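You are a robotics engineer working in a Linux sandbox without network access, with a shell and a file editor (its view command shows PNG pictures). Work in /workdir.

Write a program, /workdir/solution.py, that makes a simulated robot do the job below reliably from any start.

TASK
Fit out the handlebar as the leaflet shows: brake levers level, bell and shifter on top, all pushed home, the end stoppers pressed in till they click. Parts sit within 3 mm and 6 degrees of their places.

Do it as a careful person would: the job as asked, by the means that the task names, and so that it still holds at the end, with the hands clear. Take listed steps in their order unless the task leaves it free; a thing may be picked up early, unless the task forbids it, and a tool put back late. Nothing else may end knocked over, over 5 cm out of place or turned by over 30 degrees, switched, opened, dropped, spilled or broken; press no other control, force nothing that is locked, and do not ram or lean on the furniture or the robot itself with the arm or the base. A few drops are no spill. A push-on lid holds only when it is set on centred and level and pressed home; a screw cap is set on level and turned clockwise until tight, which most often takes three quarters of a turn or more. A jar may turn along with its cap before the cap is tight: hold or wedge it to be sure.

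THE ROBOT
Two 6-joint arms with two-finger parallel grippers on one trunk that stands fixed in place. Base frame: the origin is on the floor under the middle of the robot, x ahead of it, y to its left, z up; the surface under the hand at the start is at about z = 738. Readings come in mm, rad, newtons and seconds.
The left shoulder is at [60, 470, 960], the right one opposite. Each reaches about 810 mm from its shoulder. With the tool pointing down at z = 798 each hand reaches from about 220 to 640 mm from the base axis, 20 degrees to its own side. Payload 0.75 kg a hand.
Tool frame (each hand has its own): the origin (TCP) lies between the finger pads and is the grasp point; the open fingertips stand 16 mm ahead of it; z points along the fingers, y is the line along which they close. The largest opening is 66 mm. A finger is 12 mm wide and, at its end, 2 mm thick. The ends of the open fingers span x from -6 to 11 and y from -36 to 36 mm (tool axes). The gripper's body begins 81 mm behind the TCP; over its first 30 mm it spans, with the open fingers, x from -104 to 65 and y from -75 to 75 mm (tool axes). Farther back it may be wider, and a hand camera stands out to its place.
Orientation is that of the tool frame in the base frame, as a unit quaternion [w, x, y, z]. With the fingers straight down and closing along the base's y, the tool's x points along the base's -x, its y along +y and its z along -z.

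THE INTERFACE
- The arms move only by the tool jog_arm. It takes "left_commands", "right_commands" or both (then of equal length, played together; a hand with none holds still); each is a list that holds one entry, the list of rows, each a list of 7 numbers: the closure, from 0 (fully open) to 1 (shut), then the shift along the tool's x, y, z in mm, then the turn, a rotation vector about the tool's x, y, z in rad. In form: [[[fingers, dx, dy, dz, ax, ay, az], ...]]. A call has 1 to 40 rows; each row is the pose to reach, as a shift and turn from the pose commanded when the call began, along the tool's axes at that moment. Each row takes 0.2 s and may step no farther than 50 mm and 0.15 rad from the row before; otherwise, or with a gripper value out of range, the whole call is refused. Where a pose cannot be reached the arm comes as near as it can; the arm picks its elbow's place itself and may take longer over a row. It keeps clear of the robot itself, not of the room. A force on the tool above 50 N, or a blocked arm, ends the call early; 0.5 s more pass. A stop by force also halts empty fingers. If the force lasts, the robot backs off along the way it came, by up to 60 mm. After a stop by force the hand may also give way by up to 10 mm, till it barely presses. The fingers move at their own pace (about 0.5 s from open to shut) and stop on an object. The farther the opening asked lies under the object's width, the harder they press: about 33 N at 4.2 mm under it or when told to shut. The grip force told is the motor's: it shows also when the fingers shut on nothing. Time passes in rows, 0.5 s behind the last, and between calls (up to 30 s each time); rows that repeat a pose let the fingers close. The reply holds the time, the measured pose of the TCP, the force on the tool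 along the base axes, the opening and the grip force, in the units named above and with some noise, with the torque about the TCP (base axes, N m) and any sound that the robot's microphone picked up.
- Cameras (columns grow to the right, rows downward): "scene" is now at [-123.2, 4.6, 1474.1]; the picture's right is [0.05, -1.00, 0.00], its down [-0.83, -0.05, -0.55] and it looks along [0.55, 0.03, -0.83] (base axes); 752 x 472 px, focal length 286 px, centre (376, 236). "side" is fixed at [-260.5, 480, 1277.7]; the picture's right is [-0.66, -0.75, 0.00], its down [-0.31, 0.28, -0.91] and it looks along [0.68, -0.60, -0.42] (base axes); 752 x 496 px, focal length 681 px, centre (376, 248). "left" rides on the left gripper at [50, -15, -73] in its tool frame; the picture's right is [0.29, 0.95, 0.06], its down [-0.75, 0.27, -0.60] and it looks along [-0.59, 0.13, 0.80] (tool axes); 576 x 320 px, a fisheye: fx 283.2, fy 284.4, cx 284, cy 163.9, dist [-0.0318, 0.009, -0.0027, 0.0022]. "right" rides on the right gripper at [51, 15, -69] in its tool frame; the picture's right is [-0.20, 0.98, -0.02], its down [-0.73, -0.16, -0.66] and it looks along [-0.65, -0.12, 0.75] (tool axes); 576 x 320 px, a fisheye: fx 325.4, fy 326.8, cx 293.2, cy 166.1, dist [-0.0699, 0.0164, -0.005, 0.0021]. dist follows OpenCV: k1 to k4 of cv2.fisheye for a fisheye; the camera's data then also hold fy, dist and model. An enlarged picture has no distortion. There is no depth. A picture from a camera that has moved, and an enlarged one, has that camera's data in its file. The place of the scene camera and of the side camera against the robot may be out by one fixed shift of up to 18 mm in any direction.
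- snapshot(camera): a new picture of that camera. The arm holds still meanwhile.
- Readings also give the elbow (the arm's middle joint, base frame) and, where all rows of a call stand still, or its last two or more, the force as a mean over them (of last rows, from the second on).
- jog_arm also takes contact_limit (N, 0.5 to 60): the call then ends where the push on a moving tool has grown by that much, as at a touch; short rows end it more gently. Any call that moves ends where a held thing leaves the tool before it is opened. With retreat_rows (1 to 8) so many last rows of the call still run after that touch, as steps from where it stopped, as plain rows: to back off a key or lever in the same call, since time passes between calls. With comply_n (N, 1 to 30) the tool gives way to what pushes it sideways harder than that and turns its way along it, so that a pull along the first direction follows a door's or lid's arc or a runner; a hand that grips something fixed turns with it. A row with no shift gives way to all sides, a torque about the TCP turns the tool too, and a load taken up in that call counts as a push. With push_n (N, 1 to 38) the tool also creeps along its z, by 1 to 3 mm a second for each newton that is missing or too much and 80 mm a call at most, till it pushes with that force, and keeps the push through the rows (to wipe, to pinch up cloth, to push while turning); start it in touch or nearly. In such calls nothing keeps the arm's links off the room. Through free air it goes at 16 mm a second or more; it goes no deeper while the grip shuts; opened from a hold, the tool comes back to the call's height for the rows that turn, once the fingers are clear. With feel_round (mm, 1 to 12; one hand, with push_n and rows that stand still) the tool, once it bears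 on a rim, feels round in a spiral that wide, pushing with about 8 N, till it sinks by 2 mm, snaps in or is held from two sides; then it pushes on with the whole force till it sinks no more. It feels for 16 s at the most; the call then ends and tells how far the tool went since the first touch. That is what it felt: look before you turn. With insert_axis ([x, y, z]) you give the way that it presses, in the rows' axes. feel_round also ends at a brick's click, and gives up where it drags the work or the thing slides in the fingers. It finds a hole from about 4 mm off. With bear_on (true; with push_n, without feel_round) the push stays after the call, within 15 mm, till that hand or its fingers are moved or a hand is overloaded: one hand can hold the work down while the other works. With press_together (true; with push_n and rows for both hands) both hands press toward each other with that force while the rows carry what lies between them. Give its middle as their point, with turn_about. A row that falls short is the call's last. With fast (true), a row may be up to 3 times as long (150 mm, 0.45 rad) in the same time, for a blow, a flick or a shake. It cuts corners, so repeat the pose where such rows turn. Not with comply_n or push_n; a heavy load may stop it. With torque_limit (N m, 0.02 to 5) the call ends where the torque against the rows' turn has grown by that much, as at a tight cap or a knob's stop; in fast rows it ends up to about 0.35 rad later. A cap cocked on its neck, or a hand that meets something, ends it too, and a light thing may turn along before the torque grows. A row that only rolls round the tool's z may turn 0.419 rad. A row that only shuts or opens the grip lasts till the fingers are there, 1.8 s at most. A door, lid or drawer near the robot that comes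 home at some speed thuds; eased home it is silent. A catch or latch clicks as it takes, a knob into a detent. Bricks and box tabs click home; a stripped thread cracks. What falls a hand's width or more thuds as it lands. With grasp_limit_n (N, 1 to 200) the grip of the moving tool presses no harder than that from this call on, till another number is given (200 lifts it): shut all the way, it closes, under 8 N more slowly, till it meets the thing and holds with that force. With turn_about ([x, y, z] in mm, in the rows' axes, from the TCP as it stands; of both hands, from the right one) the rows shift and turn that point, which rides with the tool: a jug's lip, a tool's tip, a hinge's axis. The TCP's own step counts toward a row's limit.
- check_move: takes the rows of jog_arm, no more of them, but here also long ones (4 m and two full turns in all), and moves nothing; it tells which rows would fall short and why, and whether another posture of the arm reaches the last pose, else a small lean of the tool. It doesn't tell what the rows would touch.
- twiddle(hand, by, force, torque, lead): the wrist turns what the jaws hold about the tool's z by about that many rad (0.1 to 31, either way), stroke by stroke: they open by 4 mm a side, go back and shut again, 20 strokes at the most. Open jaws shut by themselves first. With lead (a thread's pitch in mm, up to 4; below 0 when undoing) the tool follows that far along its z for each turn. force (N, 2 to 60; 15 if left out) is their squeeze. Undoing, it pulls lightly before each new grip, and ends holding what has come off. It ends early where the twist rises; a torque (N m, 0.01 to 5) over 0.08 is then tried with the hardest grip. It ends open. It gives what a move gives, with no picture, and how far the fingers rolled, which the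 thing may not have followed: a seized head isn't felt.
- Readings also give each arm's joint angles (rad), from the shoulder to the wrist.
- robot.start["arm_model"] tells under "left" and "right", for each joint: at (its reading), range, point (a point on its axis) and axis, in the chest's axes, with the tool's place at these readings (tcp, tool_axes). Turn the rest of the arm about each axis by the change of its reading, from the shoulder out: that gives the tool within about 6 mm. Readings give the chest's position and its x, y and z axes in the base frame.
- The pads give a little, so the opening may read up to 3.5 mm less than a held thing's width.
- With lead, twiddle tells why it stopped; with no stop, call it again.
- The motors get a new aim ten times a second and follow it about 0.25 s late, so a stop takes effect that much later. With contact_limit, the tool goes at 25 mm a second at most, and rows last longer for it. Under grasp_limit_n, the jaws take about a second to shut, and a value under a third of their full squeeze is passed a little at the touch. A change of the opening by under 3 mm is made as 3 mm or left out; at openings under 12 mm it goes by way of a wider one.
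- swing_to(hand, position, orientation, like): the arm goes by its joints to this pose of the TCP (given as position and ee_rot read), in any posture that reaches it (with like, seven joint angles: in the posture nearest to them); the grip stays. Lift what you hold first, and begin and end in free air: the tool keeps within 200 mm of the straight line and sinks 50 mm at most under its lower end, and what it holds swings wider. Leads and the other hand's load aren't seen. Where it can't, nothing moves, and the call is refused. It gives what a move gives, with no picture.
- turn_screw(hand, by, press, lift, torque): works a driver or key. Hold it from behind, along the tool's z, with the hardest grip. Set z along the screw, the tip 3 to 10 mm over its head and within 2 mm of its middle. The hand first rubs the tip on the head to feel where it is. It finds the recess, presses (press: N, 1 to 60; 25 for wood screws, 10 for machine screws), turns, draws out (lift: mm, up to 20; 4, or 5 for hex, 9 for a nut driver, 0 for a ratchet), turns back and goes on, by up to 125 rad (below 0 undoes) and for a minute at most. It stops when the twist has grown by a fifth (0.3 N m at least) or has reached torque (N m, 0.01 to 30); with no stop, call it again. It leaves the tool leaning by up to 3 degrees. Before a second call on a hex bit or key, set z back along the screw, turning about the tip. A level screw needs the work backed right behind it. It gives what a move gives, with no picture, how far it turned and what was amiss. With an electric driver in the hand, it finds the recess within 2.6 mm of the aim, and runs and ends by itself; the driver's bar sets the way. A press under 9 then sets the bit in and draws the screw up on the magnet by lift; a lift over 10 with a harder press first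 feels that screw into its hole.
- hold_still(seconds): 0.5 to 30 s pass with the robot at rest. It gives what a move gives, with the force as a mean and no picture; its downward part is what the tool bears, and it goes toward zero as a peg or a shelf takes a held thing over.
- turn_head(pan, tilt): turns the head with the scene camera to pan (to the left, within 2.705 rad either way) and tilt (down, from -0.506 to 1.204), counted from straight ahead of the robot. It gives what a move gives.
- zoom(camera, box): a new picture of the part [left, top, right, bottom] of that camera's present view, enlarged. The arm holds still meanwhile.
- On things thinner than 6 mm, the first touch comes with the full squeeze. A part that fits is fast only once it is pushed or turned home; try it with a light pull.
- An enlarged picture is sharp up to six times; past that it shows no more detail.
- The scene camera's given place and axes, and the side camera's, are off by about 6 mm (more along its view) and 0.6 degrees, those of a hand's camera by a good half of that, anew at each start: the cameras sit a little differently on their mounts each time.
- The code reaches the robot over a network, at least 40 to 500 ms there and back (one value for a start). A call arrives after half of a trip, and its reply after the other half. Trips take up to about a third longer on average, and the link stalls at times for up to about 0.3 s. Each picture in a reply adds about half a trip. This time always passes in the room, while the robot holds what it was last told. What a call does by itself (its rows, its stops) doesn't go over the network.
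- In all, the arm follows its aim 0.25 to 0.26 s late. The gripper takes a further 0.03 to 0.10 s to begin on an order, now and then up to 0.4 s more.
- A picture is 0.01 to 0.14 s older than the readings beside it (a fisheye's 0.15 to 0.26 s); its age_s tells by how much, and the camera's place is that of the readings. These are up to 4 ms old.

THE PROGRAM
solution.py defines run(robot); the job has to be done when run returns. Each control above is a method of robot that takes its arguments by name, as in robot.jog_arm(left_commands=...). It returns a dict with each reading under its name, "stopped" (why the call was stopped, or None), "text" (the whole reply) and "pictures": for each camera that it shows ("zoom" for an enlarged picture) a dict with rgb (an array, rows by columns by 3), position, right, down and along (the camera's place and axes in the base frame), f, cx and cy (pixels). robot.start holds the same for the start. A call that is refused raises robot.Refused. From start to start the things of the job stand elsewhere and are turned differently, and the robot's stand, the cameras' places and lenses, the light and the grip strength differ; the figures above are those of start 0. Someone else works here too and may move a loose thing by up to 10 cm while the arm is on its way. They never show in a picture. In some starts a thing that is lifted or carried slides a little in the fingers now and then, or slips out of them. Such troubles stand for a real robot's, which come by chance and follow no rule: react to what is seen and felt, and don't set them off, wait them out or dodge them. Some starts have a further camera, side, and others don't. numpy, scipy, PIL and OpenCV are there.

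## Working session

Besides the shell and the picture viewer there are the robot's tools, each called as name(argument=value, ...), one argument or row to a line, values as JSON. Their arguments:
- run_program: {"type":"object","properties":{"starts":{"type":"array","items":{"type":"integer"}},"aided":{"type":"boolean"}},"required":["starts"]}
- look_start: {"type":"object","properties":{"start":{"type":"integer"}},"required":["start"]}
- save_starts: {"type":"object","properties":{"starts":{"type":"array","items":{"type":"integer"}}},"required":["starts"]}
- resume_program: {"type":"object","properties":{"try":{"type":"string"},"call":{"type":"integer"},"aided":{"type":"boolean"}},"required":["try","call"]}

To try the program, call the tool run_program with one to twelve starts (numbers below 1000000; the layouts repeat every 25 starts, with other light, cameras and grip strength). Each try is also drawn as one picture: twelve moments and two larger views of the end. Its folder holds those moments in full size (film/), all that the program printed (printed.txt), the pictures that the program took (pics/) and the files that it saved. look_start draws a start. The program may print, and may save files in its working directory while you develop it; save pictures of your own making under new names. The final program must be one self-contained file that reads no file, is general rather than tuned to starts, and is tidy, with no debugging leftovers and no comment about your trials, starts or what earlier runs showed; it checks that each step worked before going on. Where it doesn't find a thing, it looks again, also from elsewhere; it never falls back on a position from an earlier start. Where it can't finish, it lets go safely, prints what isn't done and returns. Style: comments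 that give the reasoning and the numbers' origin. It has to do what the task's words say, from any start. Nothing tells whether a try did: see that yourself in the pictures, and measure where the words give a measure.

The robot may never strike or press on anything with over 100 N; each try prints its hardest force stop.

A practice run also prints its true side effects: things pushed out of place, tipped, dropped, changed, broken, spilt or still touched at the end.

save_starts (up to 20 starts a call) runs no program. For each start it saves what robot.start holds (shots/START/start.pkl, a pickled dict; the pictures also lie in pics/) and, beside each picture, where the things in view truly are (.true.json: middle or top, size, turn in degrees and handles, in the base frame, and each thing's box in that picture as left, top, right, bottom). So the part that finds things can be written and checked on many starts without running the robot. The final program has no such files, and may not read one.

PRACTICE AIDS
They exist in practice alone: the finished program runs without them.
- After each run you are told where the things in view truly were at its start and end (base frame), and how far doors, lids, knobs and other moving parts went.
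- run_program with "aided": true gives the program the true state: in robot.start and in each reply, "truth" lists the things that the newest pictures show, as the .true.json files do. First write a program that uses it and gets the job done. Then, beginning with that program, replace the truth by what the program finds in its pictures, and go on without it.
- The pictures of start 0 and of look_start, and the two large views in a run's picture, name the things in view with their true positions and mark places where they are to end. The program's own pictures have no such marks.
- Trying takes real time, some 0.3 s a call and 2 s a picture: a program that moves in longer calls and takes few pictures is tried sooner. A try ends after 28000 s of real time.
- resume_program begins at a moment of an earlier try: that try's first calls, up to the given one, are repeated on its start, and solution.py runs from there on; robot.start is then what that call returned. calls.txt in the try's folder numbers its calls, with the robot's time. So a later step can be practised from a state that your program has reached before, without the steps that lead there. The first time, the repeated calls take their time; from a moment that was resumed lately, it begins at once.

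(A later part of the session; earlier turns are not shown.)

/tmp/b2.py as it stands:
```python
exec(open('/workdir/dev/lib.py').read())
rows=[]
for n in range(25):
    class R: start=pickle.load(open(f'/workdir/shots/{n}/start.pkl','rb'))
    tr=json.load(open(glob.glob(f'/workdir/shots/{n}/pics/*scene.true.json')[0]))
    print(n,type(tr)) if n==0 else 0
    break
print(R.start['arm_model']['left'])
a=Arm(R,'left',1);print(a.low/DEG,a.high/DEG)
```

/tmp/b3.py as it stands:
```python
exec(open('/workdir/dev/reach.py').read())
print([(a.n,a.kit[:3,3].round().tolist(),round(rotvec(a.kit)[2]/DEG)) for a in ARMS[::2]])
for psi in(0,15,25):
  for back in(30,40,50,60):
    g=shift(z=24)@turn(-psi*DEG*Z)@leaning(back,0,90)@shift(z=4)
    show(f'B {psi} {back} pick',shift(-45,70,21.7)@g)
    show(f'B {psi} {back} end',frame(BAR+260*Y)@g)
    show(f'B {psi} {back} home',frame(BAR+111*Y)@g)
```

```bash
cd /workdir && sed -n 1,290p src/g_job.py
```

```text
# ---------------------------------------------------------------- the job

LOOKOUT = shift(350, 420, 1080) @ leaning(0)    # base frame: high, and out of the head's sight of the board
HIGH = 190                                      # fingertips this high over the board clear the fitted bar
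FREE_SPOTS = [(-55, 30), (-55, 120), (-55, 250), (-55, -20), (-70, 205), (60, 190)]


class Job:
    def __init__(self, robot):
        self.robot = robot
        self.heard = Counter()
        self.arms = {1: Arm(robot, 'left', 1, self.heard), -1: Arm(robot, 'right', -1, self.heard)}
        self.parts = leaflet_order()
        self.calibrated = False
        self.rebuild()

    def rebuild(self):
        """Mounted parts count as a piece of the stand."""
        skins = stand_skins() + [apply(shift(z=-0.3) @ on_bar(part.side, part.home, roll(part.pose)), skin)
                                 for part in self.parts if part.mounted for skin in part.skins]
        self.stand, self.kit = Shape(skins), Shape(skins + [BOARD])

    def loose(self, arm, but):
        return [(part.shape, part.place(arm)) for part in self.parts if part is not but and not part.mounted]

    def screens(self, arm, but=None):
        """What may hide that part, or else the stand, from the hand's camera."""
        things = self.loose(arm, but) + ([(self.stand, np.eye(4))] if but else [])
        return arm.finger_screens() + [(shape, inv(arm.camera()) @ pose) for shape, pose in things]

    def obstacles(self, arm, but):
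        things = self.loose(arm, but) + [(self.stand, np.eye(4)), (CRADLES, arm.board())]
        return np.concatenate([apply(pose, shape.cloud) for shape, pose in things])

    # Looking.

    def survey(self):
        """Finds the kit with the head; gives a picture of it and the camera's pose in the kit."""
        self.withdraw()
        for pan, tilt, x in ((0, 0.87, 430), (0.15, 0.8, 530), (-0.15, 0.95, 330)):
            self.robot.turn_head(pan=pan, tilt=tilt)
            picture = self.robot.zoom(camera='scene', box=[176, 110, 576, 362])['pictures']['zoom']
            camera, view = picture_pose(picture), View(picture)
            guesses = [shift(x, y, z) @ turn(yaw * DEG * Z)
                       for y, z, yaw in product((-100, 100), (690, 715, 740), range(-27, 28, 3))]
            found = max((fit(view, self.kit, inv(camera) @ guess, scatter_of(20, (1, 1, 3)))
                         for guess in sweep(View(picture, 160 / picture['f']), camera, self.kit, guesses, 105)),
                        key=merit)
            if found.score > FAIR_FIT:
                return view, inv(found.pose)
        raise Trouble('the handlebar is not to be seen')

    def calibrate(self):
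        """Each hand looks at the kit from four postures, and so learns how its readings err."""
        self.calibrated = False
        view, camera = self.survey()
        kit = picture_pose(view.picture) @ scaled(inv(camera), 0.96)
        posts = (shift(-20, 300, 250) @ leaning(0), shift(-90, 110, 200) @ leaning(15, 0, 80),
                 shift(-60, 300, 150) @ leaning(40, -10), shift(-100, 250, 120) @ leaning(0))
        for arm in self.arms.values():
            arm.begin(frame(kit[:3, 3], rot(rotvec(kit) * Z)))
            seen = 0
            for post in 2 * posts:
                if seen < 4:
                    arm.travel(sided(post, arm.side))
                    view = arm.view(arm.hand()[:3, 3], 0.7)
                    seen += arm.learn_place(view, self.kit, self.screens(arm))
                    if seen in (2, 4):
                        arm.learn_bracket(view)
            self.park(arm)
            if seen < 4:
                raise Trouble(f'the {arm.name} hand does not see the handlebar')
        self.calibrated = True

    def look(self, arm, target, mm=0.7):
        """Takes a picture and finds in it the stand, which may have slid by about mm."""
        view = arm.view(target, 0.58)
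        if not arm.learn_place(view, self.stand, self.screens(arm), (mm, 8)):
            raise Trouble('the handlebar is not to be seen')
        return view

    def measure(self, arm, view, part, mm, degrees, prior=None, least=POOR_FIT):
        """Corrects a part's pose, which is unsure by mm and degrees, or thrice that if it has slid."""
        back, place = inv(arm.camera()), part.place(arm)
        scatter = scatter_of(mm, np.ones(3) * degrees * [1, 0.01 if part.round else 1, 1])
        near, far = (best_fit(view, part.shape, back @ (place if prior is None else prior), times ** 2 * scatter,
                              self.screens(arm, part)) for times in (1, 3))
        found = far if far.merit > 1.15 * abs(near.merit) else near
        if found.score < least:
            part.lost = not part.holder
            raise Trouble('it is not where it should be')
        part.pose = part.pose @ inv(back @ place) @ found.pose

    def inspect(self, part, spot, poses):
        """Looks for the part closely at that spot, and notes its pose if it is there."""
        for arm in (self.arms[part.side], self.arms[-part.side]):
            obstacles = self.obstacles(arm, part)
            for back, spin in product((55, 40, 20) if part.threaded else (10, 30, 50), (0, 90, 45)):
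                hand = frame(spot) @ sided(leaning(back, 0, spin), arm.side) @ shift(12, 0, -25)
                way = self.way_out(arm, hand, Grasp(hand, 0, 0), obstacles, 1)
                if way:
                    arm.opening = WIDEST
                    arm.travel(*way[:0:-1])
                    found = recognise(arm.view(spot, 0.62), arm.camera(), part.shape, poses, 25,
                                      self.screens(arm, part))
                    place = arm.camera() @ found.pose
                    arm.travel(*way[2:])
                    self.park(arm)
                    if found.score > FAIR_FIT:
                        part.pose = place if part.threaded else inv(arm.board()) @ place
                    return found.score > FAIR_FIT
        return False

    def overviews(self):
        yield self.survey()
        for arm in self.arms.values():
            arm.travel(sided(shift(-60, 200, 260) @ leaning(15, -10), arm.side))
            view, camera = arm.view(apply(arm.hand(), 200 * Z), 0.9), arm.camera()
            self.park(arm)
            yield view, camera

    def find(self, part):
        """Seeks a part that has slipped out or been moved: on the bar, with the head, with each hand."""
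        arm = self.arms[part.side]
        last = part.middle(arm)
        # What falls from the bar thuds.
        if part.threaded and not self.heard['thud']:
            hung = [on_bar(part.side, abs(part.pose[1, 3]), back) for back in range(0, 1 if part.round else 360, 8)]
            if self.inspect(part, hung[0][:3, 3], hung) and abs(part.pose[1, 3]) > part.home - 2:
                part.pose = on_bar(part.side, abs(part.pose[1, 3]), roll(part.pose))
                return
        part.threaded = False
        for view, camera in self.overviews():
            spots = [spot for spot in blots(view, camera, self.obstacles(arm, part))
                     if -200 < spot[0] < 190 and abs(spot[1]) < 420]
            for x, y, _ in sorted(spots, key=lambda spot: length(spot - last))[:10]:
                poses = [part.grounded(attitude, x, y) for attitude in part.attitudes()]
                found = recognise(view, camera, part.shape, poses, 25, [(self.stand, inv(camera))])
                if found.score > POOR_FIT and self.inspect(part, np.array([x, y, 15]), poses):
                    return
        raise Trouble('it is not to be found')

    # Planning.

    def way_out(self, arm, hand, grasp, obstacles, first=0):
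        """A free way from that pose of the hand back along the fingers and up, or None.

        Under the bar it leads toward the robot before it rises. It is checked from pose number first on.
        """
        back = hand @ shift(z=-45)
        for x in (back[0, 3], min(back[0, 3], -20)):
            way = [hand, back] + [frame((x, back[1, 3], max(z, back[2, 3])), hand[:3, :3]) for z in (85, HIGH)]
            poses = [blend(a, b, share) for a, b in zip(way[first:], way[first + 1:]) for share in (0, 0.5)]
            if all(arm.ease(pose) > 0.05 and not arm.hits(pose, obstacles, grasp.width, grasp.opening)
                   for pose in poses):
                return way
        return None

    def reaches(self, arm, part, place, grasp, obstacles):
        """Whether the hand can get to this grasp of the part at that place, and away again."""
        hand = place @ grasp.pose
        return (hand[2, 2] < -0.45 and arm.ease(hand) > 0.05
                and not arm.hits(hand, apply(place, part.shape.cloud), grasp.width, grasp.opening)
                and self.way_out(arm, hand, grasp, obstacles))

    def plan(self, part):
        """Chooses the grasp to mount it by, and a round part's roll, that leave the joints most room."""
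        arm = self.arms[part.side]
        place, obstacles = part.place(arm), self.obstacles(arm, part)
        # Rolled, the fingers on the left collar would meet the bell's dome.
        backs = (0, 10, 20, -10, 30, 40, 50) if part.round and part.name != 'left collar' else (0,)
        stations = np.linspace(BAR_END + part.front + 20, part.home, 4)
        choices = []
        for grasp in part.grasps:
            eases = [min(arm.ease(on_bar(part.side, y, back) @ grasp.pose) for y in stations) for back in backs]
            for twin in part.twins * bool(max(eases) > 0.05):
                # A round part is best taken from straight above and from its outboard end.
                plain = (0.5 * (place @ twin)[1, 1] - 3 * (place @ twin @ grasp.pose)[2, 2]) * part.round
                choices.append((min(max(eases), arm.ease(place @ twin @ grasp.pose)) + plain - grasp.cost,
                                twin, grasp, backs[np.argmax(eases)]))
        for ease, twin, grasp, back in sorted(choices, key=lambda choice: -choice[0]):
            if self.reaches(arm, part, place @ twin, grasp, obstacles):
                part.pose, part.grasp, part.back = part.pose @ twin, grasp, back
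                return True
        return False

    def places(self, part, grasp):
        """Yields where on the board a part held so might be set down, each with its cost.

        Best is its cradle. A part that cannot roll may also go to a free spot, and if it cannot be
        turned all the way upright, it is left to topple on from as far as the hand gets it.
        """
        for twin in part.twins:
            yield 0, part.cradle @ twin
        if not part.round:
            spots = [(x, part.side * y) for x, y in FREE_SPOTS]
            tilts = [leaning(0, out) @ inv(grasp.pose) for out in range(-56, 57, 8)]
            for tilt in sorted(tilts, key=lambda pose: -pose[2, 2])[:4]:
                for (x, y), yaw in product(spots, range(0, 360, 45)):
                    pose = shift(x, y) @ turn(yaw * DEG * Z) @ part.grounded(tilt, 0, 0)
                    yield 1 + 2 * np.arccos(np.clip(pose[2, 2], -1, 1)) + 0.3 * length(rotvec(pose)), pose

    def plan_place(self, arm, part, grasps):
        """The best of these grasps for laying the part right, and the place to lay it."""
        obstacles = self.obstacles(arm, part)
        nearest = cKDTree(obstacles)
        choices = [(cost + grasp.cost, grasp, pose) for grasp in grasps for cost, pose in self.places(part, grasp)]
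        for cost, grasp, pose in sorted(choices, key=lambda choice: choice[0]):
            place = shift(z=1) @ arm.board() @ pose
            if self.reaches(arm, part, place, grasp, obstacles) and (
                    cost < 1 or nearest.query(apply(place, part.shape.cloud[::9]))[0].min() > 8):
                return grasp, place
        return None, None

    # Handling.

    def park(self, arm):
        here = arm.hand()
        arm.travel(shift(z=max(0, HIGH - here[2, 3])) @ here, sided(shift(-30, 260, 200) @ leaning(5), arm.side))

    def approach(self, arm, part):
        """Brings the open hand before the part and looks at it."""
        way = self.way_out(arm, part.place(arm) @ part.grasp.pose, part.grasp, self.obstacles(arm, part))
        arm.opening = part.grasp.opening
        arm.travel(*way[:0:-1])
        self.see_lying(arm, part, *((3, 3) if part.sought or part.threaded else ((10, 18, 1.5), (2, 2, 9))))

    def see_lying(self, arm, part, mm, degrees):
        middle = part.place(arm)[:3, 3]
        view = self.look(arm, middle, 2) if part.threaded else arm.view(middle, 0.58)
        self.measure(arm, view, part, mm, degrees, least=POOR_FIT if part.sought else FAIR_FIT)

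    def take(self, arm, part):
        def hand(short):
            return part.place(arm) @ part.grasp.pose @ shift(z=-short)

        arm.move(hand(18), 8)
        self.see_lying(arm, part, 2, 2)
        arm.settle(hand(17), 2)
        arm.move(hand(0), 4, free=False)
        if arm.miss(hand(0)) > 1.3:
            arm.move(hand(0), free=False)
        if arm.miss(hand(0)) > 4:
            raise Trouble('something keeps the fingers from it')
        arm.fingers(0)
        self.heard.clear()
        part.pose, part.holder = inv(arm.hand()) @ part.place(arm), arm
        # The fingers draw it to their middle.
        part.pose = shift(y=(inv(part.grasp.pose) - part.pose)[1, 3]) @ part.pose
        if abs(arm.width + 2 - part.grasp.width * arm.errors[SIZE]) > 5:
            part.leave()
            part.lost = True
            raise Trouble('the fingers did not shut on it squarely')

    def lift(self, part):
        """Takes the held part off the bar or the board, and sees how it sits in the fingers."""
        arm = part.holder
        if part.threaded:
            run = BAR_END + part.front + 30 - part.along()
            arm.move(shift(y=part.side * run) @ arm.hand(), 5, free=False)
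            if part.along() < BAR_END + part.front:
                raise Trouble('it does not come off the bar')
            part.threaded = False
        else:
            arm.move(shift(z=45) @ arm.hand(), 9, free=False)
        self.check_hold(part)
        self.measure(arm, arm.view(part.place(arm)[:3, 3], 0.58), part, 2, 4)

    def rise(self, part, height):
        """The poses by which the held part gets up to that height, clear of the bar."""
        here = part.holder.hand()
        if abs(here[1, 3]) < BAR_END + 25 and here[0, 3] < 130:
            here = shift(min(0, -20 - here[0, 3])) @ here
        return here, shift(z=height - here[2, 3]) @ here

    def set_down(self, part):
        arm = part.holder
        grasp, place = self.plan_place(arm, part, [part.grasp])
        hand = (arm.board() @ part.cradle if place is None else place) @ inv(part.pose)
        arm.travel(*self.rise(part, HIGH), shift(z=HIGH - hand[2, 3]) @ hand, shift(z=30) @ hand)
        arm.move(shift(z=12) @ hand, 5)
        arm.move(hand, 2, free=False)
        part.leave()
        part.lost = True
        self.let_go(arm)
        self.park(arm)

    def lay_right(self, part):
```

```bash
cd /workdir && sed -n 291,560p src/g_job.py
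```

```text
        """Picks up a part that cannot be mounted as it lies, and lays it down better."""
        for arm in (self.arms[part.side], self.arms[-part.side]):
            place, obstacles = part.place(arm), self.obstacles(arm, part)
            grasps = [grasp for grasp in part.handles if (part.threaded or abs((place @ grasp.pose)[2, 1]) < 0.35)
                      and self.reaches(arm, part, place, grasp, obstacles)]
            part.grasp, _ = self.plan_place(arm, part, grasps)
            if part.grasp:
                self.approach(arm, part)
                self.take(arm, part)
                self.lift(part)
                return self.set_down(part)
        part.lost = True
        raise Trouble('it lies where no hand can take it')

    def let_go(self, arm):
        """Opens a little, if the hand holds anything, and draws it back along the fingers."""
        if arm.opening == 0 and arm.width > 5:
            arm.fingers(min(arm.width + 14, WIDEST))
        arm.move(arm.hand() @ shift(z=-45), 9, free=False)

    # Mounting.

    def check_hold(self, part):
        if part.holder.width < 10:
            raise Trouble('it slipped out')

    def see_held(self, part, slid=0.7):
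        arm = part.holder
        self.check_hold(part)
        self.measure(arm, self.look(arm, part.place(arm)[:3, 3], slid), part, 1.5, 3)

    def see_threaded(self, part):
        """On the bar, only a held part's place along it and its turn are left to be seen."""
        arm = part.holder
        self.check_hold(part)
        view = self.look(arm, part.place(arm)[:3, 3])
        self.measure(arm, view, part, (0.4, 2, 0.4), (1.5, 2.5, 1.5), part.on_axis())
        off = (BAR - part.place(arm)[:3, 3]) * [1, 0, 1]
        if length(off) > 3:
            raise Trouble('it has missed the bar')
        part.pose = inv(arm.hand()) @ frame(off) @ part.place(arm)
        if part.grasp.off_axis and arm.ease(part.hand_for(part.home)) < 0.7 * arm.ease(part.seat() @ part.grasp.pose):
            # It has pivoted so far that the elbow would run straight; the bar will pivot it back.
            part.pose = frame(axes=inv(part.pose @ part.grasp.pose)[:3, :3]) @ part.pose

    def offer(self, part):
        """Sets the part on the bar's end. The camera sees both, so its own errors drop out."""
        arm, mouth = part.holder, BAR_END + part.front
        arm.travel(*self.rise(part, 140), shift(-90, 0, 15) @ part.hand_for(mouth + 45), part.hand_for(mouth + 30))
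        self.see_held(part, 3)
        for _ in range(3):
            arm.move(part.hand_for(mouth + 10), 4)
            self.see_held(part)
            arm.move(part.hand_for(mouth + 3), 2)
            arm.settle(part.hand_for(mouth + 3), 1.2)
            part.threaded = True
            if self.slide(part, mouth - 9, 1.5, self.see_held):
                return
            arm.move(part.hand_for(mouth + 22), 4, free=False)
            part.threaded = False
        raise Trouble('it does not go onto the bar')

    def wiggle(self, part, radius):
        """Circles the part about the bar's axis while it bears lightly on whatever stops it."""
        arm, ahead = part.holder, part.hand_for(part.along() - 6)
        turns = np.arange(1, 25) / 8
        offsets = [rot(2 * np.pi * t * Y) @ (radius * min(t / 1.5, 1, 2 * (3 - t)) * X) for t in turns]
        arm.play([arm.solve(frame(offset) @ ahead) for offset in offsets], free=False)

    def slide(self, part, y, stride, see):
        for radius in (0, 1.3, 2, 3):
            if radius:
                self.wiggle(part, radius)
            part.holder.move(part.hand_for(y), stride, free=False)
            see(part)
            if part.along() < y + 5:
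                return True
        return False

    def thread(self, part):
        """Leads the part along the bar to 5 mm short of its place."""
        for advance in (15, 35, 45, 45, 45):
            goal = max(part.along() - advance, part.home + 5)
            if part.along() > part.home + 14 and not self.slide(part, goal, 4, self.see_threaded):
                raise Trouble('it sticks')

    def hold_bar(self, arm):
        """The stand is loose and slides from about 14 N on, so the other hand holds the bar."""
        hand = max((on_bar(arm.side, 200, back) @ sided(leaning(0, 10), arm.side) for back in (10, 20, 0, 30, 40)),
                   key=arm.ease)
        arm.opening = 50
        arm.travel(hand @ shift(z=-75), hand @ shift(z=-30))
        self.look(arm, BAR + arm.side * 150 * Y, 3)
        arm.move(hand @ shift(z=14), 6)
        arm.settle(hand @ shift(z=14), 1.5)
        arm.fingers(0)
        if arm.width < 12:
            raise Trouble('the other hand missed the bar')

    def press(self, arm, way, forces, enough):
        """Presses ever harder along the bar, against the other hand, till a snap or enough(force)."""
        helper, snaps = self.arms[-arm.side], self.heard['snap']
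        start, hold = arm.hand(), helper.hand()
        for newtons in forces:
            if newtons > 6:
                helper.bear(hold, -(newtons - 4) * way)
            arm.bear(shift(y=(arm.hand() - start)[1, 3]) @ start, newtons * way)
            # No part is pressed over more than 15 mm; a hand that goes farther has slid off.
            if self.heard['snap'] > snaps or max(arm.miss(start), helper.miss(hold)) > 20 or enough(newtons):
                break
        for easing in range(newtons - 8, 0, -10):
            arm.bear(arm.hand(), easing * way)
            helper.bear(helper.hand(), -max(easing - 4, 0) * way)
        for each in (arm, helper)[:1 + (newtons > 6)]:
            each.bear(each.hand(), 0 * way)

    def press_held(self, part, forces, slack):
        """Presses the held part inward, but stops when it turns; tells if it slid in the fingers or jammed."""
        def fails(newtons):
            if newtons < 7:
                return False
            self.see_threaded(part)
            slid = part.along() - part.side * (arm.hand() - part.grasp.pose)[1, 3]
            faults.append(slid > slack or newtons > 12 and part.along() > part.home + 4.5)
            return faults[-1] or part.askew() > 3.5

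        arm, faults = part.holder, []
        self.press(arm, -part.side * Y, forces, fails)
        return any(faults)

    def latch(self, part):
        """Presses a lever, the bell or the shifter over its detent, which locks whatever roll it has."""
        arm = part.holder
        for first in (5, 8, 8, 8):
            # The roll is set on a run inward, which leaves each joint's friction taken up that way.
            for _ in range(2):
                if part.askew() > 1.8 and not self.heard['snap']:
                    arm.move(part.hand_for(part.home + 16), 4, free=False)
                    arm.move(part.hand_for(part.home + 4), 3, free=False)
                    self.see_threaded(part)
            failed = not self.heard['snap'] and self.press_held(part, (2, *range(first, 24, 3)), 6)
            if self.heard['snap']:
                self.see_threaded(part)
                if part.askew() < 4.5:
                    return
                self.press(arm, part.side * Y, range(5, 24, 3), lambda _: part.along() > part.home + 3)
                self.heard.clear()
            elif failed:
                for grasp in part.grasps:
                    grasp.cost += 3 * (grasp.off_axis == part.grasp.off_axis)
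                raise Trouble('this grasp does not push it home')
        raise Trouble('it does not latch level')

    def press_stopper(self, arm, part):
        """Fingers round the head would meet the grip, so the shut hand presses on it from outside."""
        # Leaning out by 19 degrees, the fingers' inner edge is upright, 5 mm from their middle.
        hand = max((on_bar(part.side, abs(part.pose[1, 3]) + 9.7 + 5, back) @ shift(z=-8)
                    @ sided(leaning(0, 19), part.side) for back in (0, 10, 20, 30, 40)), key=arm.ease)
        arm.opening = 0
        arm.travel(shift(0, 16 * part.side, 35) @ hand, shift(y=14 * part.side) @ hand)
        arm.move(shift(y=2 * part.side) @ hand, 3, free=False)
        self.press(arm, -part.side * Y, (3, *range(5, 30, 3)), lambda _: False)
        arm.move(shift(y=12 * part.side) @ arm.hand(), 6)
        self.let_go(arm)
        if not self.heard['snap']:
            raise Trouble('it does not click')

    def see_seated(self, arm, part):
        view = self.look(arm, part.pose[:3, 3], 2)
        self.measure(arm, view, part, (0.4, 2.5, 0.4), (1, 2.5, 1))

    def mount(self, part):
        arm, helper = self.arms[part.side], self.arms[-part.side]
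        self.approach(arm, part)
        if not self.plan(part):
            raise Trouble('it cannot be taken as it lies')
        if part.latches:
            self.hold_bar(helper)
        self.take(arm, part)
        if not part.threaded:
            self.lift(part)
            self.offer(part)
        self.thread(part)
        if part.kind == 'stopper':
            self.press_held(part, range(2, 21, 3), 3)
            if part.along() > part.home + 5:
                raise Trouble('it sticks')
        elif part.latches:
            self.latch(part)
        else:
            self.press(arm, -part.side * Y, (3, 5, 6, 6), lambda newtons: newtons > 3 and part.along() < part.home + 1)
        part.leave()
        self.let_go(arm)
        self.see_seated(arm, part)
        if part.kind == 'stopper' and not self.heard['snap']:
            self.press_stopper(arm, part)
            arm.fingers(WIDEST)
            part.pose = part.seat()
            self.see_seated(arm, part)
        if abs(abs(part.pose[1, 3]) - part.home) > 2.2:
            raise Trouble('it is not home')
        part.mounted = True
        self.rebuild()
        if part.latches:
            self.let_go(helper)
            self.park(helper)
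        self.park(arm)

    def clear(self, part):
        """After a trouble: lays down what is held, and takes both hands away."""
        arm = part.holder
        if arm:
            with suppress(Trouble):
                self.check_hold(part)
                if part.threaded:
                    self.lift(part)
                self.set_down(part)
        if part.holder:
            part.leave()
            part.lost = True
        for arm in self.arms.values():
            with suppress(Trouble):
                if arm.hand()[2, 3] < HIGH - 20:
                    self.let_go(arm)
                    self.park(arm)
        self.withdraw()

    def withdraw(self):
        for side, arm in self.arms.items():
            with suppress(Trouble):
                arm.swing(sided(LOOKOUT, side))

    def fit_out(self, part):
        for attempt in range(1, 11):
            try:
                if attempt % 4 == 0 or not self.calibrated:
                    self.calibrate()
                if part.lost:
                    self.find(part)
                    part.lost, part.sought = False, True
                if self.plan(part):
                    return self.mount(part)
                self.lay_right(part)
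            except Trouble as trouble:
                print(f'{part.name}, attempt {attempt}: {trouble}')
                self.clear(part)


def run(robot):
    job = Job(robot)
    for part in job.parts:
        job.fit_out(part)
        # Each part goes on behind the one before, so none can be left out.
        if not part.mounted:
            break
    job.withdraw()
    missing = [part.name for part in job.parts if not part.mounted]
    print('Not mounted: ' + ', '.join(missing) + '.' if missing else 'The handlebar is fitted out.')
```

```bash
cd /workdir && cat mk.sh dev/harness.py dev/t5.py dev/t6.py dev/cp.txt dev/n.txt dev/lib.py dev/ed.py ev.sh; ls dev runs
```

```text
#!/bin/bash
cd /workdir; cat src/[a-h]*.py dev/harness.py dev/$1.py > solution.py; python -m py_compile solution.py

import pickle, os, sys, time, json, copy
np.set_printoptions(suppress=True,linewidth=200,precision=1)
LOG=[];FITS=[];N=[0]
class Rec:
    def __init__(s,robot):
        s.r=robot; s.start=robot.start; s.Refused=robot.Refused; s.truth=robot.start.get('truth')
    def __getattr__(s,n):
        f=getattr(s.r,n)
        def g(**k):
            N[0]+=1;r=f(**k)
            for p in r.get('pictures',{}).values(): p['n']=N[0]
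            LOG.append((N[0],n,k,{a:b for a,b in r.items() if a!='pictures'}))
            if r.get('truth') and n in('zoom','snapshot'): s.truth=r['truth']
            extra=[l for l in r['text'].split('\n') if not l.startswith(('stops so far','left_','right_','clock','chest','head','left joints','right joints')) and 'times; it has' not in l]
            if extra or r['stopped']: say('TEXT',n,r['stopped'],extra)
            return r
        return g
def say(*a):
    with open('trace.txt','a') as f: print(N[0],*a,file=f)
KEPT={}
def keep(shape): KEPT[id(shape)]=shape;return shape.__dict__
_bf=best_fit
def best_fit(view,shape,prior,scatter,screens=()):
    t=time.process_time();f=_bf(view,shape,prior,scatter,screens)
    o=Outline(view,shape,f.pose,screens,4)
    FITS.append((view.picture.get('n'),o.pixels.astype(np.float32),f.score,len(shape.points),f.pose,prior,scatter,keep(shape),[(keep(a),b) for a,b in screens]))
    d=unstep(inv(prior)@f.pose)
    say('  fit',SHAPES.get(len(shape.points),'stand' if len(shape.points)>1500 else '?'),'%.2f n%d'%(f.score,f.count),d[:3],d[3:]/DEG,'chi %.1f'%np.sqrt(d@inv(scatter)@d),'sd',np.sqrt(np.diag(f.scatter))*np.r_[1,1,1,57,57,57],'%.1fs'%(time.process_time()-t))
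    return f
SHAPES={len(p.shape.points):p.kind for p in leaflet_order()}
def push(self):
    """The force (N) with which the fingertips press, as the joints' springs tell it."""
    droop, play = (self.lag_terms(self.q, 1) * self.lags).T
    levers = self.chain(self.q)[1][:3].T / STIFFNESS[:, None]
    weighted = levers.T / (play ** 2 + 0.003 ** 2)
    force = np.linalg.solve(weighted @ levers + np.eye(3) / 20 ** 2, weighted @ (self.aim - self.q - droop))
    return force @ self.kit[:3, :3]

Arm.push=push
_pl=Arm.play
def _play(self,path,*a,**k):
    r=_pl(self,path,*a,**k);g=self.hand(path[-1]);h=self.hand()
    say(self.name[0],sys._getframe(1).f_code.co_name,'at',h[:3,3],'err',(h-g)[:3,3],rotvec(h@inv(g))/DEG,'P',np.round(self.push()),'w',self.width,'q',np.round(self.q/DEG).astype(int))
    return r
Arm.play=_play
_be=Arm.bear
def _bear(self,g,force):
    r=_be(self,g,force);h=self.hand()
    say(self.name[0],'bear',force,'at',h[:3,3],'err',(h-g)[:3,3],rotvec(h@inv(g))/DEG,'P',np.round(self.push()),'F',np.round(self.reply[self.name+'_wrist_force']),'w',self.width)
    return r
Arm.bear=_bear
JOB=[None];_ji=Job.__init__
def _init(self,rb): _ji(self,rb);JOB[0]=self
Job.__init__=_init
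PK=('pose','threaded','mounted','lost','sought','back')
def checkpoint(job,name):
    st=dict(n=N[0],arms={s:{k:v for k,v in a.__dict__.items() if k!='robot'} for s,a in job.arms.items()},
       parts=[dict({k:getattr(p,k) for k in PK},holder=p.holder and p.holder.side,costs=[g.cost for g in p.grasps]) for p in job.parts])
    pickle.dump(st,open(f'cp_{name}.pkl','wb'));say('CHECKPOINT',name)
def restore(rb,path):
    st=pickle.load(open(path,'rb'));N[0]=st['n'];now=rb.start
    rb.start=pickle.load(open('/workdir/shots/0/start.pkl','rb'));job=Job(rb);rb.start=now
    for s,a in job.arms.items(): a.__dict__.update(st['arms'][s]);job.heard.update(a.heard if s>0 and a.heard is not job.heard else {});a.heard=job.heard
    for p,d in zip(job.parts,st['parts']):
        p.holder=job.arms.get(d['holder'])
        for k in PK:
            if k in d: setattr(p,k,d[k])
        p.threaded|=p.mounted
        for g,c in zip(p.grasps,d.get('costs',[3,3,3,3] if p.kind=='lever' and p.lost else [])): g.cost=c
    job.rebuild()
    return job
def resumed(rb):
    cp=open('/workdir/dev/cp.txt').read().split();clock=rb.start['clock']
    return restore(rb,min(cp,key=lambda c:abs(max(a['reply']['clock'] for a in pickle.load(open(c,'rb'))['arms'].values())-clock)))
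def traced(name):
    f=getattr(Job,name)
    def g(self,*a,**k):
        t=time.process_time();say('>>',name,*[x.name for x in a if hasattr(x,'name')])
        try: r=f(self,*a,**k)
        except Trouble as e: say('TROUBLE',name,e);raise
        if time.process_time()-t>3 and name.startswith('plan'): say('<<',name,'%.0fs'%(time.process_time()-t))
        if name=='calibrate': checkpoint(self,'cal%d'%N[0])
        if name=='fit_out': checkpoint(self,a[0].name.replace(' ','_'))
        if name in('clear','find'): checkpoint(self,name+str(N[0]))
        return r
    setattr(Job,name,g)
for n_ in 'calibrate fit_out clear find inspect lay_right set_down mount press_stopper plan_place wiggle'.split(): traced(n_)
def where(part,t=''):
    p=part.place(JOB[0].arms[part.side])
    say('PART',part.name,t,p[:3,3]-BAR,'axis',p[[0,2],1]/DEG,'roll %.1f'%(np.arctan2(-p[2,0],p[0,0])/DEG))
_me=Job.measure
def _measure(self,arm,view,part,*a,**k):
    r=_me(self,arm,view,part,*a,**k);where(part,truly(part,arm));return r
Job.measure=_measure
def truly(part,arm):
    tr=JOB[0].robot.truth
    if not tr: return ''
    c=apply(arm.kit@step(arm.errors[KIT]),arm.errors[SIZE]*apply(inv(arm.board())@part.place(arm),part.shape.middle))
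    t=[t for t in tr if t['name'].endswith(part.kind)]
    if not t: return ''
    t=min(t,key=lambda t:length(np.array(t['centre'])-c));h=np.diff(t['foot_top_z'])[0]
    return '(true %s%s)'%(np.array(t['centre']).astype(int),'' if part.round else ' |roll| %.1f'%((h-t['size'][1]-abs(t['tilt']-90)*DEG*t['size'][2])/t['size'][0]/DEG))
real_run=run
def run(robot):
    rb=Rec(robot)
    try: main(rb)
    finally: pickle.dump((LOG,FITS),open('log.pkl','wb'))
def main(rb): real_run(rb)
def main(rb):
    job=resumed(rb);job.calibrated=True
    for p in [p for p in job.parts if not p.mounted][:int(open('/workdir/dev/n.txt').read())]:
        job.fit_out(p);print(p.name,p.mounted,N[0])
        if not p.mounted: break
/workdir/runs/031_start26/cp_clear132.pkl
/workdir/runs/031_start32/cp_clear390.pkl
/workdir/runs/031_start46/cp_clear134.pkl
/workdir/runs/031_start48/cp_clear326.pkl
1
import sys,json,glob,time,pickle,os
for f in sorted(glob.glob('/workdir/src/*.py'))+['/workdir/dev/load.py']: exec(compile(open(f).read(),f,'exec'))
np.set_printoptions(suppress=True,linewidth=200,precision=2)
def campose(p): return frame(p['position'],Rotation.from_matrix(np.c_[p['right'],p['down'],p['along']]).as_matrix())
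def draw(view,items,gam=0.7,sc=1,screens=()):
    im=cv2.resize((255*(view.rgb/255.)**gam).astype(np.uint8),None,fx=sc,fy=sc,interpolation=cv2.INTER_CUBIC)
    for i,(sh,T) in enumerate(items):
        o=Outline(view,sh,T,[x for j,x in enumerate(items) if j!=i]+list(screens),5/sc)
        for p,r in zip(o.pixels,o.rim):
            u,v=np.round((p+.5)*sc-.5).astype(int); im[v:v+2,u:u+2]=(255,0,0) if r else (0,255,255)
    return im
def truthframe(truth):
    b=[x for x in truth if x['name']=='handlebar board'][0];st=[x for x in truth if x['name']=='handlebar stand'][0]
    return frame(b['centre'][:2]+[st['foot_top_z'][0]],rot([0,0,(b['yaw']+90)*DEG])),b['size'][0]/620
def sub(path,a,b,cnt=1):
    s=open(path).read();assert a in s,(path,a);open(path,'w').write(s.replace(a,b,cnt))
def between(path,a,b,new):
    s=open(path).read();i=s.index(a);j=s.index(b,i) if b else len(s);open(path,'w').write(s[:i]+new+s[j:])
A,B,C,D,E,F,G=['/workdir/src/'+n+'.py' for n in 'a_geom b_mesh c_kit d_fit e_arm f_part g_job'.split()]
#!/bin/bash
# events of runs
for d in /workdir/runs/$1*; do echo "== $(basename $d): $(grep -h ">>\|TROUBLE\|TEXT" $d/trace.txt | grep -v ">> fit_out\|stops so far\|>> plan_place\|>> clear" | sed "s/TEXT jog_arm None \['heard: \([a-z]*\)'\]/\1/; s/>> mount //; s/>> //; s/left /l./g; s/right /r./g; s/TEXT jog_arm stopped in row [0-9]* //" | cut -c1-${2:-50} | tr '\n' ';')"; done
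dev:
D.json
all.py
b1.py
b2.py
b3.py
base.py
bench.py
big.py
bundle.py
col.py
cp.txt
creep.py
e1.py
e2.py
e3.py
e4.py
ed.py
harness.py
kin.py
lib.py
load.py
models.py
n.txt
ortho.py
p1.py
p2.py
p3.py
p4.py
p5.py
reach.py
s1.py
stat.py
t1.py
t10.py
t11.py
t12.py
t13.py
t2.py
t3.py
t4.py
t5.py
t6.py
t7.py
t8.py
t9.py
w1.py

runs:
003_start4
004_start9
005_start9
006_start9
007_start18
007_start4
007_start9
008_start9
009_start9
010_start9
011_start9
012_start9
013_start9
014_start9
015_start9
016_start18
016_start9
017_start9
018_start0
018_start1
018_start18
018_start2
018_start3
018_start5
018_start6
018_start7
019_start1
019_start10
019_start11
019_start12
019_start13
019_start14
019_start15
019_start16
019_start17
019_start19
019_start23
019_start8
020_start0
020_start10
020_start17
021_start18
021_start2
022_start2
023_start2
024_start1
024_start16
024_start18
024_start2
025_start1
025_start2
026_start1
026_start2
027_start1
028_start1
029_start1
029_start11
029_start16
029_start3
030_start2
031_start25
031_start26
031_start27
031_start28
031_start29
031_start32
031_start43
031_start45
031_start46
031_start47
031_start48
031_start49
032_start26
033_start46
034_start32
035_start48
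```

```bash
cd /workdir && cat dev/bench.py dev/t7.py dev/w1.py ov.py; ./ev.sh 034 70; ./ev.sh 035 70; ./ev.sh 031 60
```

```text
exec(open('/workdir/dev/lib.py').read())
KIND={len(p.shape.points):p.kind for p in leaflet_order()}
def sh(d):
    s=Shape.__new__(Shape);s.__dict__=d;return s
def cases(pat):
    for run in sorted(glob.glob('/workdir/runs/'+pat)):
        L,F=pickle.load(open(run+'/log.pkl','rb'))
        files=sorted((int(os.path.basename(f).split('_')[0]),f) for f in glob.glob(run+'/pics/*.png'))
        zs=[l[0] for l in L if l[1] in('zoom','snapshot')];files=dict(zip(zs,[f for _,f in files[-len(zs):]]))
        for n,px,score,npts,pose,prior,sc,shape,scr in F:
            yield dict(run=run.split('start')[1],n=n,file=files[n],score=score,kind=KIND.get(npts,'stand' if npts>1500 else '?'),pose=pose,prior=prior,sc=sc,shape=sh(shape),scr=[(sh(a),b) for a,b in scr])
def pic(f):
    p=json.load(open(f[:-4]+'.json'));p['rgb']=cv2.imread(f)[...,::-1].copy();return p
def main(rb):
    job=Job(rb);job.survey();rng=np.random.default_rng(int(abs(rb.start['left_position'][0])*10))
    for a in job.arms.values(): job.calibrate(a)
    checkpoint(job,'cal')
    for p in job.parts:
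        a=job.arms[p.side]
        try: job.pick(p)
        except Trouble as t: print(p.name,t)
        else:
            here=a.hand();u=rng.choice([0,0,1,2]);m=BAR_END+p.front
            if u: a.travel(blend(shift(z=140-here[2,3])@here,shift(-90,0,15)@p.hand_for(m+45),rng.random()*(u-1)))
            say('DROP',p.name,u,p.place(a)[:3,3]);a.fingers(p.opening)
        p.holder=None;p.pose=shift(0,0,-500);job.park(a);a.fingers(66)
    checkpoint(job,'dropped');CAM={}
    for side,a in job.arms.items():
        for x,y,z in((-110,270,110),(-110,140,110),(-20,250,110),(-30,130,110),(-30,330,200)):
            a.travel(sided(shift(x,y,z)@leaning(0),side));v=a.view(a.hand()[:3,3],.8);a.learn_place(v,STAND_AND_BOARD,a.finger_screens());CAM[N[0]]=a.camera()
        a.swing(sided(shift(350,420,1080)@leaning(0),side))
    rb.zoom(camera='scene',box=[126,79,626,393]);rb.zoom(camera='scene',box=[236,170,516,345])
    checkpoint(job,'end');pickle.dump(CAM,open('cam.pkl','wb'))
exec(open('/workdir/dev/lib.py').read())
import re
for r in sorted(glob.glob('/workdir/runs/0[23]*')):
    if not os.path.exists(r+'/trace.txt'): continue
    prev=None
    for l in open(r+'/trace.txt'):
        m=re.match(r'(\d+) +fit stand (\S+) n(\d+) \[([^]]*)\] \[([^]]*)\]',l)
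        if not m: continue
        c=(int(m[1]),float(m[2]),int(m[3]),np.array(m[4].split(),float))
        if prev and prev[0]==c[0] and c[1]>prev[1]+0.04 and c[1]>.38:
            me=lambda c:c[2]*(1-.33/max(c[1],.01))
            print(r[14:].replace('_start','/'),c[0],'%.2f>%.2f m%d>%d dy%.0f'%(prev[1],c[1],me(prev),me(c),c[3][1]),end='; ')
        prev=c
import sys,pickle,glob,cv2,numpy as np,os
# usage: ov.py run first last [scale cols]
run=sys.argv[1]
if run=='.': run=sorted(glob.glob('/workdir/runs/*'))[-1]
elif not os.path.isdir(run): run=sorted(glob.glob('/workdir/runs/'+run+'*'))[0]
a,b=int(sys.argv[2]),int(sys.argv[3]);sc=float(sys.argv[4]) if len(sys.argv)>4 else .6;cols=int(sys.argv[5]) if len(sys.argv)>5 else 5
L,F=pickle.load(open(run+'/log.pkl','rb'));ims=[]
files=sorted((int(os.path.basename(f).split('_')[0]),f) for f in glob.glob(run+'/pics/*.png'))
zs=[l[0] for l in L if l[1] in('zoom','snapshot')];files=files[-len(zs):]
for n,(m,f) in zip(zs,files):
    if not a<=n<=b: continue
    im=cv2.imread(f);im=(255*(im/255.)**.7).astype(np.uint8);im=cv2.resize(im,None,fx=sc,fy=sc,interpolation=cv2.INTER_AREA if sc<1 else cv2.INTER_CUBIC);t=str(n)
    for k,x in enumerate([x for x in F if x[0]==n]):
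        t+=' %.2f'%x[2]
        if len(sys.argv)>6: continue
        for u,v in np.round((x[1]+.5)*sc-.5).astype(int): im[v:v+1+(sc>.9),u:u+1+(sc>.9)]=[(0,0,255),(0,255,0),(255,0,255),(255,255,0)][k%4]
    cv2.putText(im,t,(3,14),0,.5,(255,0,255),2);ims.append(im)
h=max(i.shape[0] for i in ims);w=max(i.shape[1] for i in ims);cols=min(cols,len(ims));W=np.zeros((h*((len(ims)+cols-1)//cols),w*cols,3),np.uint8)
for j,i in enumerate(ims): W[h*(j//cols):h*(j//cols)+i.shape[0],w*(j%cols):w*(j%cols)+i.shape[1]]=i
cv2.imwrite('/workdir/v/o.png',W)
== 034_start32: 390 find l.stopper;394 inspect l.stopper;398 inspect l.stopper;402 inspect l.stopper;406 inspect l.stopper;406 inspect l.stopper;410 inspect l.stopper;414 inspect l.stopper;414 inspect l.stopper;421 inspect l.stopper;425 inspect l.stopper;429 inspect l.stopper;433 inspect l.stopper;437 inspect l.stopper;437 inspect l.stopper;441 inspect l.stopper;448 inspect l.stopper;452 l.stopper;472 wiggle l.stopper;488 snap;
== 035_start48: 326 find r.grip;330 inspect r.grip;334 r.grip;342 TROUBLE mount the fingers did not shut on it squarely;346 find r.grip;350 inspect r.grip;354 r.grip;361 TROUBLE mount the fingers did not shut on it squarely;365 find r.grip;369 inspect r.grip;373 r.grip;
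== 031_start25: 0 calibrate;22 l.lever;44 wiggle l.lever;62 snap;74 r.lever;113 snap;125 l.bell;162 snap;175 r.shifter;198 wiggle r.shifter;219 snap;231 l.collar;265 r.collar;298 l.grip;329 r.grip;358 l.stopper;382 wiggle l.stopper;411 press_stopper l.l.stopper;423 snap;435 r.stopper;472 snap;
== 031_start26: 0 calibrate;22 l.lever;60 snap;73 r.lever;119 TROUBLE mount this grasp does not push it home;121 set_down r.lever;132 find r.lever;136 inspect r.lever;
== 031_start27: 0 calibrate;22 l.lever;55 snap;65 r.lever;96 snap;106 l.bell;135 snap;144 r.shifter;174 snap;183 l.collar;201 wiggle l.collar;219 r.collar;249 TROUBLE mount it is not home;253 r.collar;267 l.grip;296 r.grip;324 l.stopper;350 snap;361 r.stopper;385 wiggle r.stopper;400 snap;
== 031_start28: 0 calibrate;22 l.lever;59 snap;72 r.lever;96 wiggle r.lever;115 snap;124 l.bell;162 snap;174 r.shifter;194 wiggle r.shifter;215 snap;227 l.collar;248 wiggle l.collar;266 r.collar;296 l.grip;326 r.grip;356 l.stopper;376 wiggle l.stopper;405 press_stopper l.l.stopper;417 snap;429 r.stopper;458 snap;
== 031_start29: 0 calibrate;22 l.lever;57 snap;67 r.lever;101 snap;113 l.bell;150 snap;162 r.shifter;181 wiggle r.shifter;199 snap;211 l.collar;245 r.collar;277 l.grip;293 wiggle l.grip;309 r.grip;337 l.stopper;372 snap;386 r.stopper;421 snap;
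== 031_start32: 0 calibrate;22 l.lever;58 snap;70 r.lever;108 snap;121 l.bell;158 snap;170 r.shifter;191 wiggle r.shifter;212 snap;224 l.collar;239 wiggle l.collar;257 r.collar;272 wiggle r.collar;290 l.grip;318 r.grip;348 l.stopper;368 wiggle l.stopper;371 wiggle l.stopper;374 wiggle l.stopper;377 TROUBLE mount it sticks;379 set_down l.stopper;390 find l.stopper;394 inspect l.stopper;
== 031_start43: 0 calibrate;22 l.lever;62 snap;74 r.lever;112 snap;124 l.bell;162 snap;174 r.shifter;212 snap;224 l.collar;255 r.collar;286 l.grip;316 r.grip;331 wiggle r.grip;347 l.stopper;395 press_stopper l.l.stopper;409 snap;423 r.stopper;447 wiggle r.stopper;466 snap;
== 031_start45: 0 calibrate;22 l.lever;45 wiggle l.lever;66 snap;78 r.lever;116 snap;128 l.bell;163 snap;175 r.shifter;209 snap;221 l.collar;254 r.collar;270 wiggle r.collar;288 l.grip;316 r.grip;346 l.stopper;393 press_stopper l.l.stopper;405 snap;417 r.stopper;451 snap;
== 031_start46: 0 calibrate;22 l.lever;64 snap;76 r.lever;121 TROUBLE mount this grasp does not push it home;123 set_down r.lever;134 find r.lever;138 inspect r.lever;
== 031_start47: 0 calibrate;22 l.lever;64 snap;76 r.lever;111 snap;123 l.bell;159 snap;168 r.shifter;208 snap;220 l.collar;235 wiggle l.collar;253 r.collar;285 l.grip;313 r.grip;342 l.stopper;376 snap;387 r.stopper;423 snap;
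== 031_start48: 0 calibrate;22 l.lever;58 snap;70 r.lever;108 snap;120 l.bell;154 snap;166 r.shifter;206 snap;218 l.collar;249 r.collar;284 l.grip;312 r.grip;322 (r.hand): the held thing l.the tool; the commanded pose ;322 TROUBLE mount stopped in row 7 (r.hand): the held thing ;326 find r.grip;330 inspect r.grip;
== 031_start49: 0 calibrate;22 l.lever;60 snap;72 r.lever;109 snap;121 l.bell;144 wiggle l.bell;162 snap;174 r.shifter;217 snap;229 l.collar;248 wiggle l.collar;266 r.collar;281 wiggle r.collar;299 l.grip;328 r.grip;357 l.stopper;379 wiggle l.stopper;394 snap;406 r.stopper;427 wiggle r.stopper;456 press_stopper r.r.stopper;468 snap;
```

View /workdir/start0/pics/000_scene.png

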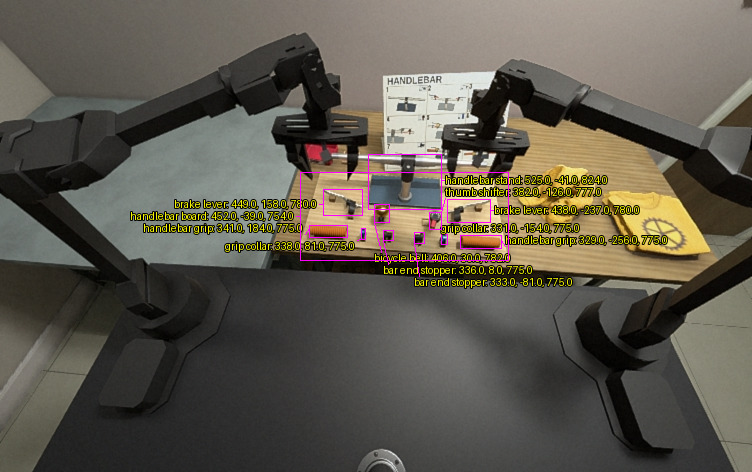

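```bash
cd /workdir && ls runs/*/cam.pkl; ls runs/034_start32; grep -l DROP runs/*/trace.txt; for f in dev/b1.py dev/b2.py dev/b3.py dev/s1.py; do echo "== $f"; head -c 1500 $f; done; nproc
```

```text
runs/020_start0/cam.pkl
runs/020_start10/cam.pkl
runs/020_start17/cam.pkl
calls.txt
cp_find452.pkl
cp_left_stopper.pkl
film
film.png
log.pkl
pics
printed.txt
solution.py
trace.txt
runs/020_start0/trace.txt
runs/020_start10/trace.txt
runs/020_start17/trace.txt
== dev/b1.py
exec(open('/workdir/dev/bench.py').read())
C=[c for c in cases('019*') if c['kind']!='?' and not(c['run'] in('12','13') and c['kind'] in('bell','shifter'))]
rng=np.random.default_rng(1);print(len(C))
for kind in('stand','lever','bell','shifter','collar','grip','stopper'):
    K=[c for c in C if c['kind']==kind];K=[K[i] for i in rng.choice(len(K),40,replace=False)];line=kind
    for sc in(1,.7,.5):
        R=[];W=[];D=[];r2=np.random.default_rng(2)
        for c in K:
            v=View(pic(c['file']),sc);f=fit(v,c['shape'],c['prior'],c['sc'],c['scr'],c['pose'],(2,1.3,1));R.append(f.score);d=unstep(inv(c['pose'])@f.pose);D.append([length(d[:3]),length(d[3:])/DEG])
            w=c['pose']@step(np.r_[unit(r2.normal(size=3))*12,r2.normal(size=3)*.15]);W.append(fit(v,c['shape'],w,scatter_of(1,1),c['scr'],w).score)
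        line+=' | %s %s d%s'%(np.percentile(R,[0,10,50]),np.percentile(W,[50,90]),np.percentile(D,90,axis=0))
    print(line)
== dev/b2.py
exec(open('/workdir/dev/bench.py').read())
np.set_printoptions(precision=1)
C=[c for c in cases('019*') if c['kind']!='?' and not(c['run'] in('12','13') and c['kind'] in('bell','shifter')) and c['sc'][0,0]<3]
for kind in sys.argv[1:] or('lever','bell','shifter','collar','grip','stopper'):
  for mask in(0,1):
    rng=np.random.default_rng(1)
    K=[c for c in C if c['kind']==kind];K=[K[i] for i in rng.choice(len(K),25,replace=False)];bad=[];S=[];D=[];t=time.time()
    for c in K:
        v=View(pic(c['file']));v=v.without(c['scr']) if mask else v;w=c['pose']@step(np.r_[unit(rng.normal(size=3))*5,unit(rng.normal(size=3))*9*DEG]);rd=kind in('collar','grip','stopper')
        f=best_fit(v,c['shape'],w,scatter_of(3,(6,.01 if rd else 6,6)),c['scr']);d=unstep(inv(c['pose'])@f.pose);d[4]*=not rd;S.append(f.score);D.append(d*[1,1,1,57,57,57])
        if length(d[:3])>2.5 or length(d[3:])>3*DEG: bad.append('%s/%d %.2f'%(c['run'],c['n'],f.score))
    print(kind,mask,np.percentile(S,[0,10,50])*100,np.median(D,0),'%.1fs'%((time.time()-t)/25),len(bad),bad[:3])
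== dev/b3.py
exec(open('/workdir/dev/bench.py').read())
run='/workdir/runs/018_start7';L,F=pickle.load(open(run+'/log.pkl','rb'))
files=sorted((int(os.path.basename(f).split('_')[0]),f) for f in glob.glob(run+'/pics/*.png'))
zs=[l[0] for l in L if l[1]=='zoom'];files=dict(zip(zs,[f for _,f in files[-len(zs):]]))
class R: start=pickle.load(open('/workdir/shots/7/start.pkl','rb'))
a=Arm(R,'right',-1);a.__dict__.update(pickle.load(open(run+'/cp_left_lever.pkl','rb'))['arms'][-1]);a.width=28.9
for n in(96,98,100):
    fs=[f for f in F if f[0]==n];f=best_fit(View(pic(files[n])),leaflet_order()[1].shape,fs[-1][5],fs[-1][6],[(STAND,fs[0][4])]+a.finger_screens());print(n,f.score,f.merit,roll(inv(fs[0][4])@f.pose))
== dev/s1.py
exec(open('/workdir/dev/ortho.py').read())
t=time.time();P=leaflet_order();print(time.time()-t)
for k in(0,2,3,4,6,8): print(P[k].kind,[(-r[2,:3]).round(2).tolist() for r in P[k].rests()])
KITS=Shape(stand_skins()+[BOARD])
for run in('020_start0','020_start10','020_start17'):
    H,S=shots(run);st=pickle.load(open(f'/workdir/runs/{run}/cp_end.pkl','rb'))['arms'][1]
    p=pic(S[1]);v=View(p);cam=inv(best_fit(v,KITS,scaled(inv(picture_pose(p))@st['kit'],1/.96),scatter_of(10,1)).pose)
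    tr=pickle.load(open(f'/workdir/runs/{run}/log.pkl','rb'))[0][-2][3]['truth'];K=st['kit']
    small=View(p,.5*length(cam[:3,3])/p['f'])
    for t_ in tr:
        c=apply(inv(K),t_['centre'])/.96;Q=[q for q in P if t_['name'].endswith(q.kind)]
        if not Q or c[2]<-30 or Q[0].kind=='grip': continue
        q=Q[-1] if c[1]<0 else Q[0];t=time.time()
        G=[q.grounded(turn(a*DEG*Z)@r,c[0]+30,c[1]-40) for r in q.rests() for a in range(0,360,10 if q.kind=='lever' else 20)]
        F=[best_fit(v,q.shape,inv(cam)@g,scatter_of(4,10)) for g in sweep(small,cam,q.shape,G,80,10)]
        F.sort(key=lambda f:-f.merit)
        print(run[-2:],q.kind,c.round(),'%.0fs'%(time.time()-t),['%.2f/%d/%d'%(f.score,f.merit,length((apply(cam@f.pose,q.shape.middle)-c)[:2])) for f in F[:7]],(cam@F[0].pose)[2,:3])
2
```

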